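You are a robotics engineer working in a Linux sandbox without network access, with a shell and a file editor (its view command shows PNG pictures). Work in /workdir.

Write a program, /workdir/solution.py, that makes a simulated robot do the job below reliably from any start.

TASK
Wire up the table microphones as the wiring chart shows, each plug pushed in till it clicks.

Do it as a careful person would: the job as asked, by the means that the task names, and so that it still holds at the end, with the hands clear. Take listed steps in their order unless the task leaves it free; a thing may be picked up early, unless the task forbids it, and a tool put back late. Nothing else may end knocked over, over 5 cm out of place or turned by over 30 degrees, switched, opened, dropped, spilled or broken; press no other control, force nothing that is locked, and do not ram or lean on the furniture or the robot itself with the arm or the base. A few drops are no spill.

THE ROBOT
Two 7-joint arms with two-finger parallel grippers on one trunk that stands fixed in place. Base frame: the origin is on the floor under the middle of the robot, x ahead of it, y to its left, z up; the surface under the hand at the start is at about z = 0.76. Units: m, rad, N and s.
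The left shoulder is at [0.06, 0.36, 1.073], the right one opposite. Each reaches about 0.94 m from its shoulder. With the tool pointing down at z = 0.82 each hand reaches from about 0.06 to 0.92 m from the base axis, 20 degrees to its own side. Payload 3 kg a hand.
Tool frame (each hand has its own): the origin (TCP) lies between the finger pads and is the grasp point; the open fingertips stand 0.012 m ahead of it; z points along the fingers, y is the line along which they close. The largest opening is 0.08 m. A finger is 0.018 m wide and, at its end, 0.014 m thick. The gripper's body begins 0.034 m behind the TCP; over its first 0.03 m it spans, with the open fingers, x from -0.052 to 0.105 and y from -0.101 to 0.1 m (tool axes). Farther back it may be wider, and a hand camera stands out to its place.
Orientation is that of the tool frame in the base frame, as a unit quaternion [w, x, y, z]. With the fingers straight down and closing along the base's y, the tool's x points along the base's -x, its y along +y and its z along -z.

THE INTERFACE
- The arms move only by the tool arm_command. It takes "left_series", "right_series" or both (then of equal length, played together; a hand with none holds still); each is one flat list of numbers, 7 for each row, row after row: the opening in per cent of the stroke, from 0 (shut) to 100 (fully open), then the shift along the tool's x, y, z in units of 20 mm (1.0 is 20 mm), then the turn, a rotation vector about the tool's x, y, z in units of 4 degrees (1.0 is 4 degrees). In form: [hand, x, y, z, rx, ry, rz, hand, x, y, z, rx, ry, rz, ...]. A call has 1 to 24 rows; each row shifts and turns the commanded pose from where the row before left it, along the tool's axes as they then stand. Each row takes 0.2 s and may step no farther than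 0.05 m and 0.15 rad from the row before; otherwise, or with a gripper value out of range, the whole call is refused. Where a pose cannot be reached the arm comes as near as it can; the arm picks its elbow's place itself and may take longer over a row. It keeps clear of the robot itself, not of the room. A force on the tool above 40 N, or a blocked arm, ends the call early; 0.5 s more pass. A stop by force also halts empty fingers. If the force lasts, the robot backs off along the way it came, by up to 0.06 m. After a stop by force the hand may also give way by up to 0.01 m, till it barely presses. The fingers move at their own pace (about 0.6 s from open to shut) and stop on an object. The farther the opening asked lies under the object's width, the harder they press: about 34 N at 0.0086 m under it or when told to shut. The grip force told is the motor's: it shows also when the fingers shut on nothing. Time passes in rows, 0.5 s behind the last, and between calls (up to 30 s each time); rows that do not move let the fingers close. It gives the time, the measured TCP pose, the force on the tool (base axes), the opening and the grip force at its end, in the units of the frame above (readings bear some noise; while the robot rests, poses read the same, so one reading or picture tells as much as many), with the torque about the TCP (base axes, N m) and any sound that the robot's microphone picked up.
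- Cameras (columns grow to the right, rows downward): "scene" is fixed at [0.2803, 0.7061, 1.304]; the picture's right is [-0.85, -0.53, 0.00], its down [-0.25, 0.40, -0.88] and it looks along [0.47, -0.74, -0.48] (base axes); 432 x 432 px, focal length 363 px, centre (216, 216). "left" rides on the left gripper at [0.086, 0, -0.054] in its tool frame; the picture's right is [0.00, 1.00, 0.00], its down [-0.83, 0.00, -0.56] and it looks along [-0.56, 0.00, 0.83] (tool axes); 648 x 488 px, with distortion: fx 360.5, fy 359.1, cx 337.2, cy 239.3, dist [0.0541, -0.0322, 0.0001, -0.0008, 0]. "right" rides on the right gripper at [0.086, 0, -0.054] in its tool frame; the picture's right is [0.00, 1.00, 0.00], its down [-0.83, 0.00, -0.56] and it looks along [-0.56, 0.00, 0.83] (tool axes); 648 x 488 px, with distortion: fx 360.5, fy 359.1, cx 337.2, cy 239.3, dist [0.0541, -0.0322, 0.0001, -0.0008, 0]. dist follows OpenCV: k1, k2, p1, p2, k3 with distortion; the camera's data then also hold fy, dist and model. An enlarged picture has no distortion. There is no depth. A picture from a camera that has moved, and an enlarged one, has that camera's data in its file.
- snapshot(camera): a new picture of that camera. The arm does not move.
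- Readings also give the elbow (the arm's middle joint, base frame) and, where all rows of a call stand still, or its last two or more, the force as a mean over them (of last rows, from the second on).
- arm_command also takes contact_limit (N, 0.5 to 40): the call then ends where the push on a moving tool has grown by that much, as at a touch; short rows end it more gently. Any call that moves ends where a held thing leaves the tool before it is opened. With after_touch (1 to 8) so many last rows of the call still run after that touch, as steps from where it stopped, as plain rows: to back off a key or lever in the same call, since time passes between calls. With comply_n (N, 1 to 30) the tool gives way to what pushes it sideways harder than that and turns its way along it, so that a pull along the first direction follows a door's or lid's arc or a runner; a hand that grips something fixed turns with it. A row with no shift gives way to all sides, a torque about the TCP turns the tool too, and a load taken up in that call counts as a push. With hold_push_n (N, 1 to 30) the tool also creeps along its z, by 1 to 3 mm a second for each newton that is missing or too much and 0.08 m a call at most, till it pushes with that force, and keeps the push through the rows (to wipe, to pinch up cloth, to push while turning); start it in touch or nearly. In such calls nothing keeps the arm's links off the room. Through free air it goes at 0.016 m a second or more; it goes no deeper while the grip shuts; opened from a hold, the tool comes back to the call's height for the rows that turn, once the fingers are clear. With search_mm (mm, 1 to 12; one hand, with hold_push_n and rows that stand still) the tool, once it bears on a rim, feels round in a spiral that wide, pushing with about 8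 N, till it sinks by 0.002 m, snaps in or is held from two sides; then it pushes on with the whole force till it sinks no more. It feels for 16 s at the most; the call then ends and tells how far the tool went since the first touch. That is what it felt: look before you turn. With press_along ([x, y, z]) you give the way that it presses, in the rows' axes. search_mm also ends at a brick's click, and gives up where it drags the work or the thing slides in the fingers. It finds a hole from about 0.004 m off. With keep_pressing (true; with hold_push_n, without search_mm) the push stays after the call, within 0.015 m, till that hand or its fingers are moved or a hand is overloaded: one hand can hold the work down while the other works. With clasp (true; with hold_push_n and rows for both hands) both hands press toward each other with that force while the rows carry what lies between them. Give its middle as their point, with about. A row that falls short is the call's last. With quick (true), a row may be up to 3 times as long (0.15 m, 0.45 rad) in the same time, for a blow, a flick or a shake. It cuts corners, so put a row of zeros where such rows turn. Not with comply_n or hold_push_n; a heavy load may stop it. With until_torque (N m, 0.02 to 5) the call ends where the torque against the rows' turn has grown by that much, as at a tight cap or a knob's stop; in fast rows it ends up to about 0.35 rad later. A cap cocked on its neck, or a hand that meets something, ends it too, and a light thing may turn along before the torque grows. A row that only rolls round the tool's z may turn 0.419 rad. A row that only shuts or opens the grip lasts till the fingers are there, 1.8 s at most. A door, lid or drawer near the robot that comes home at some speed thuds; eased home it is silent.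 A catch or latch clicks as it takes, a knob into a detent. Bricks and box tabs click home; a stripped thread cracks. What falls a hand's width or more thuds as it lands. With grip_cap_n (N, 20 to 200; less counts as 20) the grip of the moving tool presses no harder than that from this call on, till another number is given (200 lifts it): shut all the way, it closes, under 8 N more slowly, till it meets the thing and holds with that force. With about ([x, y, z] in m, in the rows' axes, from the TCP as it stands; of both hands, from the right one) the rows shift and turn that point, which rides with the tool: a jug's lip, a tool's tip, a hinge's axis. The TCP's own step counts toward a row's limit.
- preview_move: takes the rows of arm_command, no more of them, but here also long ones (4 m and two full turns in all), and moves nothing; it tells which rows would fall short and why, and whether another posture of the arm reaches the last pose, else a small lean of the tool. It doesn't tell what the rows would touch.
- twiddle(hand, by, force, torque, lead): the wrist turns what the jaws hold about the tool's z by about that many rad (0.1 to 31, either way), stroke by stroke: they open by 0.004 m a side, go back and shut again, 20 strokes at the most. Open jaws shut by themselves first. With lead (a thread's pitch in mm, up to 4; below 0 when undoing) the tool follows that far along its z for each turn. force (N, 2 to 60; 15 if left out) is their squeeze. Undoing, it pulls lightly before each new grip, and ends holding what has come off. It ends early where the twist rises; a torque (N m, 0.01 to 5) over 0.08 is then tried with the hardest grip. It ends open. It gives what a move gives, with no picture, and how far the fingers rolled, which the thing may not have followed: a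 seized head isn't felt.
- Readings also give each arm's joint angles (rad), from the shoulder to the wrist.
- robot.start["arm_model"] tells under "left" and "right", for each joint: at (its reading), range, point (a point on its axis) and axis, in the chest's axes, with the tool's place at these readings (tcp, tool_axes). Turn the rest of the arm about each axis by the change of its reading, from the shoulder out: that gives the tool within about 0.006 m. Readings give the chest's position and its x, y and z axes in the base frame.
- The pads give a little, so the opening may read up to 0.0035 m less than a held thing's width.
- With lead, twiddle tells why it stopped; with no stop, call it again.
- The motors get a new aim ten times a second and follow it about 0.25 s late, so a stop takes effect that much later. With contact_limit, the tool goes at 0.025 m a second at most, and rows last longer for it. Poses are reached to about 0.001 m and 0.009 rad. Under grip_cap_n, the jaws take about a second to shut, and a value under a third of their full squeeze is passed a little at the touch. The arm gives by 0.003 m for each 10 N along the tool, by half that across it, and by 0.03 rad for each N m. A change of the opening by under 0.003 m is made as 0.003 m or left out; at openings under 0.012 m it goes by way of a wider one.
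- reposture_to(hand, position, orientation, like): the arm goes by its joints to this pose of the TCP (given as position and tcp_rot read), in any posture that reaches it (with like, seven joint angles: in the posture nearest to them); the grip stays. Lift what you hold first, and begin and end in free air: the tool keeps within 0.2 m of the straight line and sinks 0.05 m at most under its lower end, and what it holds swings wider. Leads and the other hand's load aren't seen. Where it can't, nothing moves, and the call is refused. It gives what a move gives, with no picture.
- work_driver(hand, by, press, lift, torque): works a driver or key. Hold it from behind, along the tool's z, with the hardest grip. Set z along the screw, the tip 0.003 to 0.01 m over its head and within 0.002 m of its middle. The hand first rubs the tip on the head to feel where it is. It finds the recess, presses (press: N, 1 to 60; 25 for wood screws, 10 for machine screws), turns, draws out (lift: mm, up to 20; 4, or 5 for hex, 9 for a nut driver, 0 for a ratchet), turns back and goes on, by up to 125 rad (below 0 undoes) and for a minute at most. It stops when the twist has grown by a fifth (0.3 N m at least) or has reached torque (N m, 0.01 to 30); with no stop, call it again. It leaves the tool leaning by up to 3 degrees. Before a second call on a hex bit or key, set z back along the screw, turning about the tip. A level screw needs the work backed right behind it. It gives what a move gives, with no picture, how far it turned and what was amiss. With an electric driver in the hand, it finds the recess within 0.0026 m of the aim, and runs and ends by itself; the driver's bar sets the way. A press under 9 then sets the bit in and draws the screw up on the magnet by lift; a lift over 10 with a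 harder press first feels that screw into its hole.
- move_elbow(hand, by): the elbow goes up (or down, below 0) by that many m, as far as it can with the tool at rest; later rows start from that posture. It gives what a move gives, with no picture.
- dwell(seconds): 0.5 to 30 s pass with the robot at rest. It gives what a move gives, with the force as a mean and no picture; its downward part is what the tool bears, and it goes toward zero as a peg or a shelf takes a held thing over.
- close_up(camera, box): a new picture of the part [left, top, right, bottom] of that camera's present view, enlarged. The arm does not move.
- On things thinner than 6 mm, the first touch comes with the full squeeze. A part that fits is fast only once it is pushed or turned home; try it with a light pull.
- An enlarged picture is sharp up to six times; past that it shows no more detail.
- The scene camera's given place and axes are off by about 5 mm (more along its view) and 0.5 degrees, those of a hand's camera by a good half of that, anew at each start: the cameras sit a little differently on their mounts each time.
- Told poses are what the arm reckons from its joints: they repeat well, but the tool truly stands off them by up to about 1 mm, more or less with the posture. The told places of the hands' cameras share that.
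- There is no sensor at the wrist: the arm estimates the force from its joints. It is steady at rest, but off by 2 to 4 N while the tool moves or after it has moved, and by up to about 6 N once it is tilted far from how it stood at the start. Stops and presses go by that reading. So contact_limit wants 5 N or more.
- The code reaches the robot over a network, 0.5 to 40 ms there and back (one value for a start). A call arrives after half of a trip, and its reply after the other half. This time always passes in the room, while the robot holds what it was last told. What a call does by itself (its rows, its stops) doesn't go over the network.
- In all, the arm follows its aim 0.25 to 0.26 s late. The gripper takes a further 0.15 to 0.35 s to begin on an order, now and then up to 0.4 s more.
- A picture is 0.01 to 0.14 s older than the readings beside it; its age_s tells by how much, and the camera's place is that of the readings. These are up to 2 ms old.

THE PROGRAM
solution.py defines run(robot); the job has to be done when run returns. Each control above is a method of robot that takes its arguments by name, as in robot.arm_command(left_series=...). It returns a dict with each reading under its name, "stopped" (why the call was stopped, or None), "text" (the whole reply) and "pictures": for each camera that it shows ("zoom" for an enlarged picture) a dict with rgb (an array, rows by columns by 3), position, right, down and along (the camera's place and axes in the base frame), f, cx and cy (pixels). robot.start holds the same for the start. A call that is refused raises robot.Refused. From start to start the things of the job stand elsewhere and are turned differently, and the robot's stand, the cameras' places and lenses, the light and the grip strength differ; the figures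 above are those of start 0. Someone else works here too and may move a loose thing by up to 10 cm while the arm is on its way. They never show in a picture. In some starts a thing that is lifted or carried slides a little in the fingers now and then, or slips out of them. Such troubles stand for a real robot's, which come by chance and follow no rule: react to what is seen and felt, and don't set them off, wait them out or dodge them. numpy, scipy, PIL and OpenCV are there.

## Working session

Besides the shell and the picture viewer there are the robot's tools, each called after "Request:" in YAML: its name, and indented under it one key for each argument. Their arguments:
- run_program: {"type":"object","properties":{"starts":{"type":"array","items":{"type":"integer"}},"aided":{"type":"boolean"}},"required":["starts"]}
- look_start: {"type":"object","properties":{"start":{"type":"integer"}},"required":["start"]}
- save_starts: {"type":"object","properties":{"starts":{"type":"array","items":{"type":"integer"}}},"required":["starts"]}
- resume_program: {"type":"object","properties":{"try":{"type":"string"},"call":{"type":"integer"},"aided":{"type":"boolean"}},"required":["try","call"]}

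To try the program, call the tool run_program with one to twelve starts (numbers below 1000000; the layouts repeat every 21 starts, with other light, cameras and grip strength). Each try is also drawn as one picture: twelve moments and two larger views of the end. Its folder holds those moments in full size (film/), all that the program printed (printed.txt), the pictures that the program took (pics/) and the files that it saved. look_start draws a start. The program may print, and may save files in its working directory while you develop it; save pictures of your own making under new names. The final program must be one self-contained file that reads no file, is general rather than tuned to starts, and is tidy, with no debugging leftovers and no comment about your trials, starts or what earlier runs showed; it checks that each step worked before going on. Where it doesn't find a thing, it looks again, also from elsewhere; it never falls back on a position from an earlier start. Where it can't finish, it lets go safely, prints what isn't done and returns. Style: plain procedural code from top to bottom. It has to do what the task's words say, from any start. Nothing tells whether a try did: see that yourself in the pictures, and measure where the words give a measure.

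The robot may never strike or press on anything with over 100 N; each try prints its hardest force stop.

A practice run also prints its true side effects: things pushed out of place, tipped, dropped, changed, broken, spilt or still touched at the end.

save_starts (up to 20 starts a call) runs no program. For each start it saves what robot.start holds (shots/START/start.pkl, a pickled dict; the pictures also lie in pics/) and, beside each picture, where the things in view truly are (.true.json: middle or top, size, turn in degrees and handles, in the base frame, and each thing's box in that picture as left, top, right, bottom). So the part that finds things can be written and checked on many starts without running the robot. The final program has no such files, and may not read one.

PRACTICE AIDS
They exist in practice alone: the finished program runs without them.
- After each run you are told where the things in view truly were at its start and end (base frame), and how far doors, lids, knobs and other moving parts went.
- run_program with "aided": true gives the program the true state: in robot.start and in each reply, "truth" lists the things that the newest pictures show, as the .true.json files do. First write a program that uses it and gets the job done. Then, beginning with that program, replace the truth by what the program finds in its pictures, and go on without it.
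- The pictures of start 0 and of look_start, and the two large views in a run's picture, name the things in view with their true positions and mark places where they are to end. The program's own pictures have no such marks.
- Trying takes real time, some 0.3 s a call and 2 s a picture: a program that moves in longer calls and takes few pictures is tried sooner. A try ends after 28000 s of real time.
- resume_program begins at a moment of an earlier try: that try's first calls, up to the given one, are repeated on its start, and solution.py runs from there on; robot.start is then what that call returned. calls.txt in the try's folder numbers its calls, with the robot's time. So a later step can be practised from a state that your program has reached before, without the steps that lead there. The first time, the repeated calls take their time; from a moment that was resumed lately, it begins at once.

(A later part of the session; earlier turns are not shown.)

View /workdir/v/b.png

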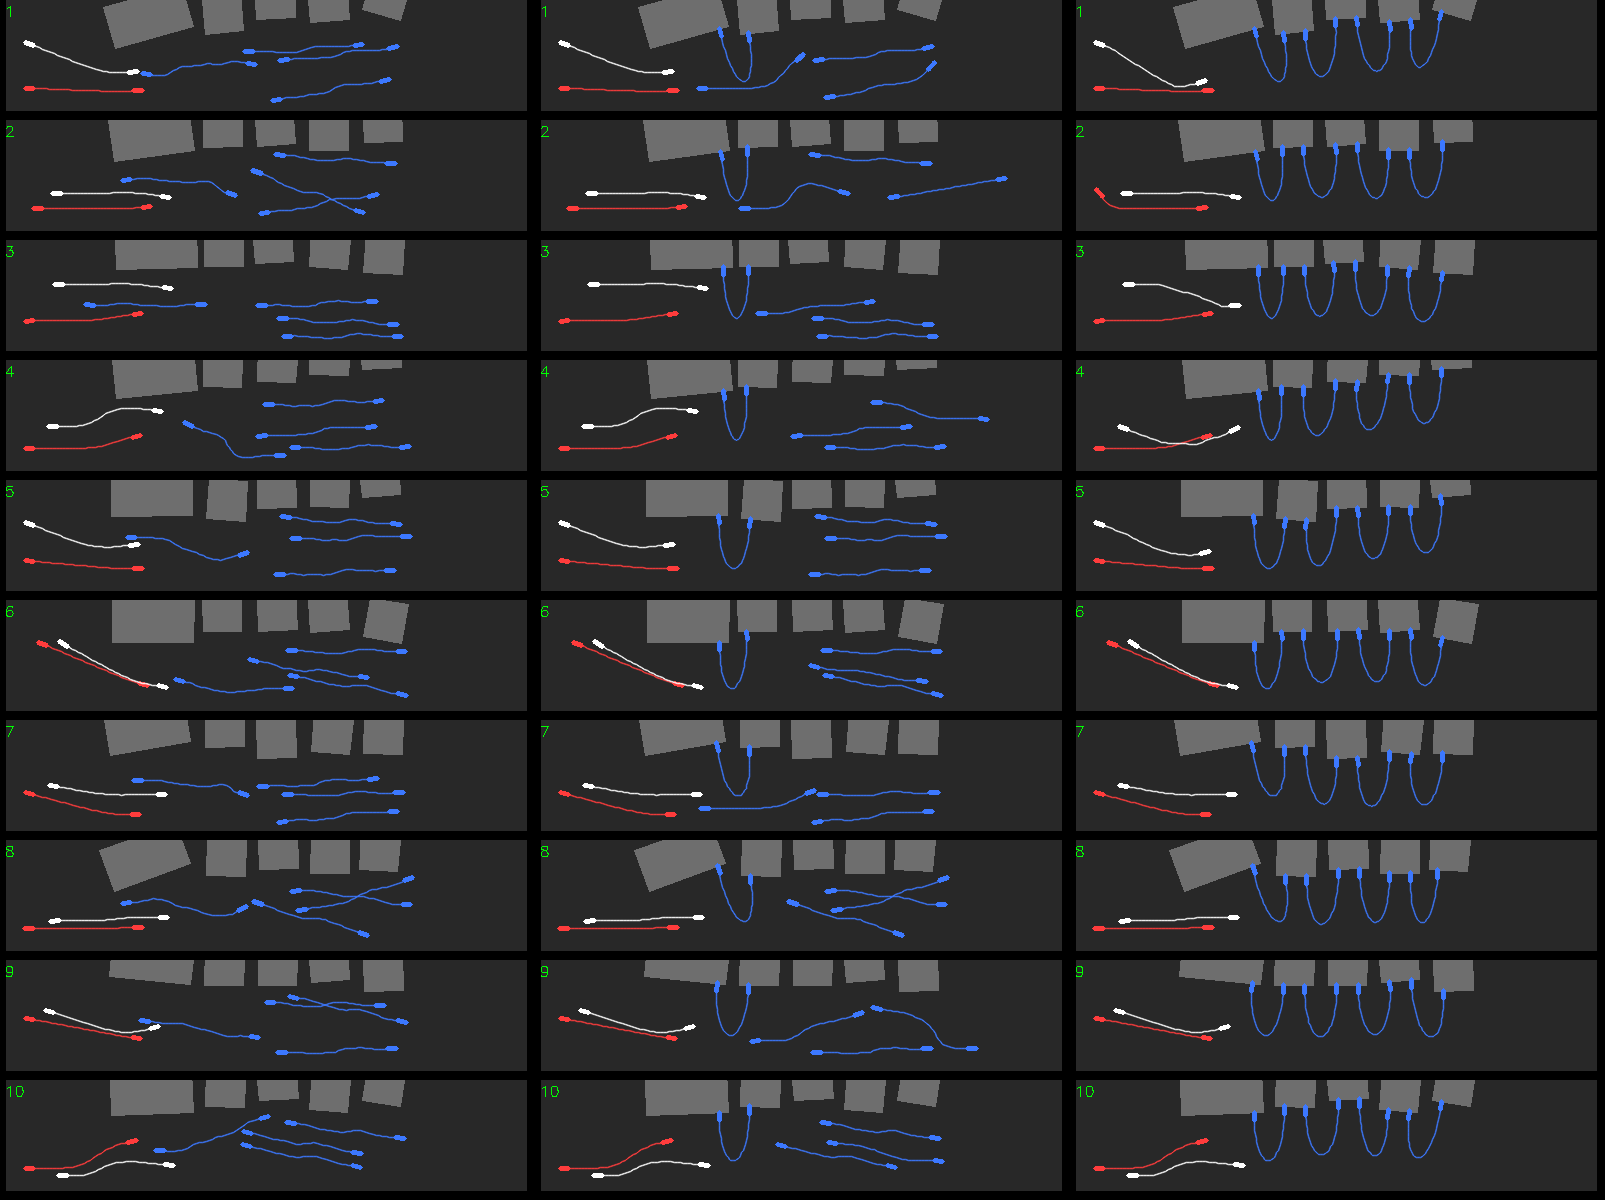

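```bash
cd /workdir && cat dev/mk.sh && dev/mk.sh && wc -l solution.py src/*.py dev/dbg.py && python -c "import ast;ast.parse(open('solution.py').read())"
```

```text
#!/bin/bash
cd /workdir; cat src/*.py dev/dbg.py "$@" > solution.py; python3 -m py_compile solution.py
  1563 solution.py
   153 src/a_base.py
   103 src/b_camera.py
   157 src/c_units.py
   223 src/d_leads.py
   162 src/e_moves.py
   352 src/f_plug.py
   374 src/g_plan.py
    39 dev/dbg.py
  3126 total
```

```bash
cd /workdir && cat src/g_plan.py
```

```text
# ---------------------------------------------------------------- choosing the next step

CHART = [('control LINE', 'seat 1 IN'), ('seat 1 OUT', 'seat 2 IN'), ('seat 2 OUT', 'seat 3 IN'),
         ('seat 3 OUT', 'seat 4 IN'), ('control USB', 'call box USB'), ('control REC', 'recorder IN')]
FOR_MOVING = {(hand, grip): 0.0 for hand in SIDE for grip in MOVING_GRIPS}


def crowding(plug, grip):
    """How much lies where the fingers and the camera come down for this grip."""
    axes = level_axes(plug['heading'] + grip.turn)

    def most(layer, along, across):
        patch = np.stack(np.meshgrid(along, np.append(across, -across), 0.0), -1)
        return map_at(layer, plug['place'] + patch @ axes.T).max()

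    fingers = np.linspace(-0.006, 0.012, 6) - grip.back, np.linspace(0.014, 0.026, 6)
    camera = np.linspace(-0.125, -0.075, 9) - grip.back, np.linspace(0.003, 0.024, 4)
    return (6 * most('plugs', *fingers) + (0.7 if grip.lift > 0.005 else 2) * most('cords', *fingers)
            + (2 * most('plugs', *camera) if grip.tilt > 25 else 0))


def loop_corners(pair):
    """The two sockets of a pair, and the tip of the loop in which their cord hangs."""
    one, two = map(plug_in, pair)
    tip = (one['place'] + two['place']) / 2 - 0.14 * ahead((one['heading'] + two['heading']) / 2)
    return np.array([one['place'], two['place'], tip])


def under_loop(place):
    """Whether a place lies where the cord between two wired sockets hangs."""
    loops = [loop_corners(pair) for pair in CHART if all(socket in state['wired'] for socket in pair)]
    return any(loop[:, 1].min() - 0.032 < place[1] < loop[:, 1].max() + 0.032 and place[0] > loop[2, 0] - 0.015 for loop in loops)


def side_of(pair, other):
    return np.sign(loop_corners(pair)[:, 1].mean() - loop_corners(other)[:, 1].mean())


def overlap(lead, pair):
    """How much farther toward its own pair a lead has to lie for another pair's cord to hang clear of it."""
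    side = side_of(lead['pair'], pair)
    return max((side * loop_corners(pair)[:, 1]).max() + 0.055 - min(side * plug['place'][1] for plug in lead['plugs']), 0)


def outline(lead):
    ends = [plug['place'] + along * ahead(plug['heading']) for plug in lead['plugs'] for along in np.linspace(-0.022, 0.013, 12)]
    return np.vstack([lead['cord'], np.array(ends)[:, :2]])


def drawn_straight(lead, plugs):
    return {**lead, 'plugs': plugs, 'cord': np.linspace(plugs[0]['place'], plugs[1]['place'], 60)[:, :2]}


def others_than(lead):
    return [other for other in state['leads'] if other['pair'] != lead['pair']]


def covered_by(lead, other):
    """Whether another lead crosses this one and is not seen to lie beneath it."""
    colour, points = lead['plugs'][0]['colour'], outline(lead)
    crossing = points[cdist(points, outline(other)).min(1) < 0.004]
    return len(crossing) > 0 and (colour == other['plugs'][0]['colour'] or map_at(colour, crossing).min() < 0.6)


def tangle(lead, other):
    """How far two leads that would lie on each other, or nearly, have to be drawn apart along the table."""
    one, two = outline(lead), outline(other)
    touching = np.clip((0.021 - cdist(one, two).min()) / 0.014, 0, 1)
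    return touching * (min(one[:, 1].max(), two[:, 1].max()) - max(one[:, 1].min(), two[:, 1].min()) + 0.04)


def socket_costs(socket):
    """The hands and grips that can put a plug into a socket, each with a cost for being cramped there."""
    plug = plug_in(socket, 0.0 if socket in STACK_SOCKETS else 0.006)
    costs = {}
    for grip in UPRIGHT_GRIPS + LOW_GRIPS:
        there = grip_stance(plug, grip)
        for hand in SIDE:
            if hand_room(*there) > -0.004 and reaches(hand, *there):
                costs[hand, grip] = max(0.006 - hand_room(*there), 0) / (0.008 if socket in STACK_SOCKETS else 0.003)
    return costs


def cheapest_grip(plug, allowed):
    """Cost, hand and grip of the best way to take a plug, out of the allowed hands and grips."""
    options, doubt = [(np.inf, None, None)], 7 * under_loop(plug['place']) + 5 * ('guessed' in plug)
    failed = [grip for place, grip in state['failed'] if grip and np.linalg.norm(place - plug['place']) < 0.012]
    for grip in dict.fromkeys(grip for _, grip in allowed):
        there = grip_stance(plug, grip)
        hands = [hand for hand in SIDE if (hand, grip) in allowed and reaches(hand, *there)]
        room = hand_room(*there) if hands else 0
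        if room > 0.002:
            cost = (grip.dislike + crowding(plug.get('raked from', plug), grip) + max(0.006 - room, 0) / 0.004
                    + 3.5 * (len(failed) + failed.count(grip)) + doubt)
            options += [(cost + allowed[hand, grip] + 0.3 * (hand != state['working']), hand, grip) for hand in hands]
    return min(options, key=lambda option: option[0])


def trailed(plug, begin, end):
    """Where a lead's loose plug comes to lie when the other end of its cord is taken from one place to another."""
    place, heading = plug['place'], plug['heading']
    for share in np.linspace(0.2, 1, 5):
        away = at_height(place - begin - share * (end - begin), 0)
        pulled = np.linalg.norm(away) - (CORD_LENGTH + 0.015)
        if pulled > 0:
            turn = wrap(heading_of(away) - heading)
            place, heading = place - pulled * ahead(heading + 0.6 * turn), heading + turn * min(pulled / 0.08, 1)
    return {**plug, 'place': place, 'heading': heading}


def cheapest_plugging(plug, other, pair):
    """The best way to put one of a lead's plugs into an open socket of a pair: cost, socket, hand and grip."""
    steps = [(np.inf, None)]
    for socket, partner in (pair, pair[::-1]):
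        home = plug_in(socket)
        if 'socket' in plug or socket in state['wired'] or (home['place'][2] > LOW_Z and partner not in state['wired']):
            continue
        cost, hand, grip = cheapest_grip(plug, state['allowed'][socket])
        if 'socket' not in other and cost < np.inf:
            bend = home['place'] - 0.06 * ahead(home['heading'])
            span = np.linalg.norm((other['place'] - bend)[:2])
            rest = trailed(other, boot_end(plug), bend + 0.04 * (bend - other['place']) / span)
            crossed = (rest['place'][1] - home['place'][1]) * (plug_in(partner)['place'][1] - home['place'][1]) < 0
            doubled = (other['place'] - plug['place']) @ (other['place'] - home['place']) < 0
            cost += (25 * max(0.24 - span, 0) + 4 * max(span - 0.28, 0) + 2 * crossed + 8 * doubled
                     + min(cheapest_grip(rest, state['allowed'][partner])[0], 2.5 + cheapest_grip(rest, FOR_MOVING)[0], 8))
        steps.append((cost, socket, hand, grip))
    return min(steps, key=lambda step: step[0])


def lying_at(place, plug, other):
    """Both plugs of a lead as they would lie with this one laid at a place; None if the cord does not suit that."""
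    if 'socket' in other:
        away = place - (other['place'] - 0.07 * ahead(other['heading']))
        fits = 0.13 < np.linalg.norm(away[:2]) < 0.235
    else:
        begin, end = boot_end(plug), boot_end({'place': place, 'heading': heading_of(place - other['place'])})
        outward = plug['place'] - other['place']
        other = trailed(other, np.minimum(begin, [end[0], 9, 9]), end)
        away = place - other['place']
        fits = np.linalg.norm(away) > 0.26 and away @ outward > 0
    return ({**plug, 'place': place, 'heading': heading_of(away)}, other) if fits else None


def moves_for(plug, other):
    """The ways to lay a plug somewhere else: cost, hand, grip, and both plugs as they would lie."""
    moves, patch = [], np.stack(np.meshgrid(*[np.linspace(-1, 1, 13)] * 2, 0), -1) * [0.03, 0.018, 0]
    grips = [cheapest_grip(plug, {(hand, grip): 0.0 for grip in MOVING_GRIPS}) for hand in SIDE]
    for x in np.arange(0.593, 0.75, 0.022):
        for y in np.unique(np.clip(plug['place'][1] + np.arange(-0.525, 0.53, 0.035), table_end('right'), table_end('left'))):
            place = np.array([x, y, PLUG_Z])
            plugs, way = lying_at(place, plug, other), np.linalg.norm(place - plug['place'])
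            for cost, hand, grip in sorted(grips, key=lambda option: option[0]) if plugs and way > 0.03 else ():
                there = grip and grip_stance(plugs[0], grip._replace(roll=0))
                if there and reaches(hand, *there) and hand_room(*there) > 0.006:
                    under = place + patch @ level_axes(plugs[0]['heading']).T
                    moves.append((cost + 3 * way + 2 * map_at('cords', under[4:-4]).max() + 15 * map_at('plugs', under).max()
                                  + 10 * map_at('unseen', under).mean() + 10 * under_loop(place) + 2 * (x < 0.6), hand, grip, plugs))
                    break
    return moves


def ease_of(plugs, pair):
    return min(cheapest_plugging(*plugs, pair)[0], cheapest_plugging(*plugs[::-1], pair)[0])


def best_stroke(lead, plug, other, pair=None):
    """How to draw a cord aside with shut fingers, so that this plug of it comes to lie better: cost, hand, begin and end."""
    cord = np.column_stack([lead['cord'], np.full(len(lead['cord']), TABLE_Z + 0.0161)])
    strokes, stuck = [(np.inf, None)], cheapest_grip(plug, FOR_MOVING)[0] > 5
    foreign = np.vstack([np.zeros((1, 2)), *map(outline, others_than(lead))])
    for before, spot, after in zip(cord[::2], cord[2::2], cord[4::2]):
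        far = np.linalg.norm((spot - plug['place'])[:2])
        for across in (leftward(heading_of(after - before)), leftward(heading_of(before - after))) if far < 0.17 else ():
            begin = spot - (0.014 + 0.006 * abs(across[1])) * across
            for length in (0.05, 0.07, 0.09, 0.11, 0.13):
                end = begin + length * across
                hands = [hand for hand in SIDE if reaches(hand, begin, 0, 20) and reaches(hand, end, 0, 20)]
                if (not hands or end[0] < min(TABLE_EDGE_X + 0.06, begin[0]) or min(hand_room(begin, 0, 20), hand_room(end, 0, 20)) < 0.003
                        or 'socket' in other and np.linalg.norm(end - other['place']) > CORD_LENGTH - 0.02):
                    break
                moved = {**plug, 'place': plug['place'] + (length - 0.016) * np.clip(1.05 - 5 * far, 0, 0.8) * across, 'raked from': plug}
                then = cheapest_plugging(moved, other, pair)[0] if pair else np.inf
                if stuck:
                    nearer = abs(plug['place'][0] - 0.65) - abs(moved['place'][0] - 0.65)
                    then = min(then, 6 + cheapest_grip(moved, FOR_MOVING)[0], 15 - 40 * nearer)
                way = np.linspace(begin, end, 16)
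                cost = (then + 20 * length + 10 * abs(far - 0.06) + 3 * map_at('plugs', way).max() + 1.5 * map_at('cords', way[:1])[0]
                        + 0.7 * map_at('cords', way[8:]).max() + 25 * (under_loop(begin) or under_loop(end))
                        + 200 * np.clip(0.035 - cdist([moved['place'][:2], end[:2]], foreign).min(), 0, 0.02)
                        + 2 * sum(np.linalg.norm(place - begin) < 0.02 for place, grip in state['failed'] if not grip))
                strokes.append((cost, min(hands, key=lambda hand: hand != state['working']), begin, end))
    return min(strokes, key=lambda stroke: stroke[0])


def drawing_steps(lead, side, fault):
    """The ways to draw a lead to one side so as to lessen a fault, which is a length measured on a lead."""
    other, plug = sorted(lead['plugs'], key=lambda plug: side * plug['place'][1])
    steps, earlier = [], [pair for pair in CHART[:CHART.index(lead['pair'])] if len(wired_of(pair)) < 2]
    for cost, hand, grip, plugs in moves_for(plug, other):
        moved = drawn_straight(lead, plugs)
        if fault(moved) < max(0.6 * fault(lead), fault(lead) - 0.05):
            cost += (100 * fault(moved) + 25 * max([overlap(moved, pair) for pair in earlier], default=0)
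                     + 25 * sum(tangle(moved, rival) for rival in others_than(lead)) + 0.6 * min(ease_of(plugs, lead['pair']), 12))
            steps.append((cost, move_plug, plug, hand, grip, plugs[0]))
    if cheapest_grip(plug, FOR_MOVING)[0] > 5:
        cost, *stroke = best_stroke(lead, plug, other)
        steps.append((cost + 8, rake, *stroke))
    return steps


def clearing_steps(pair):
    """The ways to draw a later lead out from where a pair's cord will hang, or else off the pair's own lead."""
    spares = [lead for lead in state['leads'] if lead['pair'] != pair]
    for lead in spares:
        if overlap(lead, pair) > 0.015:
            steps = drawing_steps(lead, side_of(lead['pair'], pair), lambda moved: overlap(moved, pair))
            if any(step[0] < 32 for step in steps):
                return steps
    steps = []
    for own, lead in product(state['leads'], spares):
        if own['pair'] == pair and covered_by(own, lead):
            steps += drawing_steps(lead, side_of(lead['pair'], pair), lambda moved: tangle(moved, own))
            if not wired_of(pair):
                steps += drawing_steps(own, side_of(pair, lead['pair']), lambda moved: tangle(moved, lead))
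    return [step for step in steps if step[0] < 20]


def wiring_steps(lead, pair):
    """The ways to plug in one of a lead's plugs and, where none is easy, to move or rake one to a better place first."""
    steps, ends, extra = [], (lead['plugs'], lead['plugs'][::-1]), 3 + state['moves']
    for plug, other in ends:
        cost, *how = cheapest_plugging(plug, other, pair)
        steps.append((cost + 6 * ('socket' in other and lead['margin'] < 3), plug_up, plug, *how))
    for plug, other in ends:
        if 'socket' not in plug and extra + 1 < min(step[0] for step in steps):
            for cost, hand, grip, plugs in moves_for(plug, other):
                if extra + cost < min(step[0] for step in steps):
                    cost += ease_of(plugs, pair) + 15 * sum(tangle(drawn_straight(lead, plugs), rival) for rival in others_than(lead))
                    steps.append((extra + cost, move_plug, plug, hand, grip, plugs[0]))
            cost, *stroke = best_stroke(lead, plug, other, pair)
            steps.append((extra + cost, rake, *stroke))
    return [step for step in steps if step[0] < np.inf]


# ---------------------------------------------------------------- the job

def note_wired(socket):
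    state['wired'].append(socket)
    state['latched'][socket] = state['clicked']
    note_obstacles()


def plug_up(plug, socket, hand, grip):
    """Takes a plug from the table to a socket and pushes it home."""
    state['clicked'] = False
    if not measure_socket(hand, socket):
        dbg('  socket not seen')
        if socket not in STACK_SOCKETS and squeeze_home(socket):
            note_wired(socket)
        return
    held = pick_up(hand, plug, grip)
    if held and start_plug(held, socket):
        if socket in STACK_SOCKETS:
            stays = push_home(held, socket)
        else:
            leave_started(held, socket)
            stays = state['clicked'] or squeeze_home(socket)
        if stays:
            note_wired(socket)


def move_plug(plug, hand, grip, moved):
    """Lays a plug somewhere else, drawing its cord away from the units first."""
    held = pick_up(hand, plug, grip)
    if held:
        if moved['place'][0] < plug['place'][0] - 0.03:
            shift(hand, (moved['place'] - plug['place']) * [1, 0, 0])
        carry(held, {**moved, 'place': moved['place'] + 0.02 * UP})
        lay_down(held)


def take_cheapest(steps):
    cost, step, *details = min(steps, key=lambda step: step[0])
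    dbg(' step', step.__name__, 'cost', cost, [(d['place'][:2], d['heading']) if isinstance(d, dict) else d for d in details[:5]], 'of', sorted((round(float(s[0]), 1), s[1].__name__[0]) for s in steps)[:6])
    step(*details)
    return step


def hand_for(pair):
    return 'left' if pair[0] in STACK_SOCKETS else 'right'


def wired_of(pair):
    return [socket for socket in pair if socket in state['wired']]


def sort_leads(pair, misses):
    """Finds a lead for this pair and for each other open pair on its side; gives this pair's, or None.

    It is None too at a first look that does not show them all.
    """
    colour, limit = plug_in(pair[0])['colour'], 36 + 18 * misses
    others = [other for other in CHART[::-1] if other != pair and hand_for(other) == hand_for(pair) and not wired_of(other)]
    found, own = {colour: find_leads(colour, *wired_of(pair), limit=limit)}, []
    if found[colour] and (not wired_of(pair) or 'socket' in found[colour][0]['plugs'][0]):
        own = [found[colour].pop(0)]
    elif misses > 1:
        own = half_seen_leads(colour, *wired_of(pair))
    state['leads'] = [{**lead, 'pair': pair} for lead in own]
    for other in others:
        colour = plug_in(other[0])['colour']
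        if colour not in found:
            found[colour] = find_leads(colour, limit=limit)
        if found[colour]:
            state['leads'].append({**found[colour].pop(), 'pair': other})
    dbg('SCAN', pair, wired_of(pair), len(state['leads']) - len(own), len(others), [(round(float(l['cost'])), round(float(l['margin'])), int(covered_by(state['leads'][0], l)) if l['pair'] != pair else 0) for l in state['leads']] if own else [])
    return state['leads'][0] if own and (len(state['leads']) > len(others) or misses or wired_of(pair)) else None


def wire(pair):
    """Joins two sockets with a lead, looking at the table anew before every step."""
    state['moves'], misses, clearings = 0, 0, 0
    for _ in range(20):
        if len(wired_of(pair)) == 2 or misses > 2 or state['snags'] > 2:
            break
        scan_table(SIDE if misses else [hand_for(pair)], 0.07 * (misses > 1))
        state['allowed'] = {socket: socket_costs(socket) for sockets in CHART for socket in sockets}
        own = sort_leads(pair, misses)
        steps = clearing_steps(pair) if clearings < 8 else []
        if steps:
            dbg('  CLEAR')
            clearings += 1
            take_cheapest(steps)
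            continue
        steps = wiring_steps(own, pair) if own else []
        misses = 0 if steps else misses + 1
        if steps and take_cheapest(steps) is not plug_up:
            state['moves'] += 1


def bars_a_socket(pair):
    """Whether this pair's upper plug would bar the way to a lower socket of the stack that comes before it."""
    return pair[1] in STACK_SOCKETS and any(lower in STACK_SOCKETS and lower not in state['wired'] for lower, _ in CHART[:CHART.index(pair)])


def run(robot):
    start(robot)
    sockets = [socket for pair in CHART for socket in pair]
    try:
        for last in (False, False, True) if survey_units() else ():
            for pair in CHART:
                if last or not bars_a_socket(pair):
                    wire(pair)
            check_sockets()
            for socket in state['wired'][:]:
                if not state['latched'][socket] and socket not in STACK_SOCKETS:
                    state['wired'].remove(socket)
                    state['clicked'] = False
                    if squeeze_home(socket):
                        note_wired(socket)
            if len(state['wired']) == len(sockets) or state['snags'] > 2:
                break
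    except robot.Refused as refusal:
        print('A move was refused:', refusal)
        if state['held']:
            lay_down(state['held'])
    for hand in SIDE:
        park(hand)
    missing = [socket for socket in sockets if not (socket in state['wired'] and state['latched'][socket])]
    dbg('END', missing)
    print('Not plugged in till it clicked: ' + ', '.join(missing) if missing else 'All leads are plugged in.')
```

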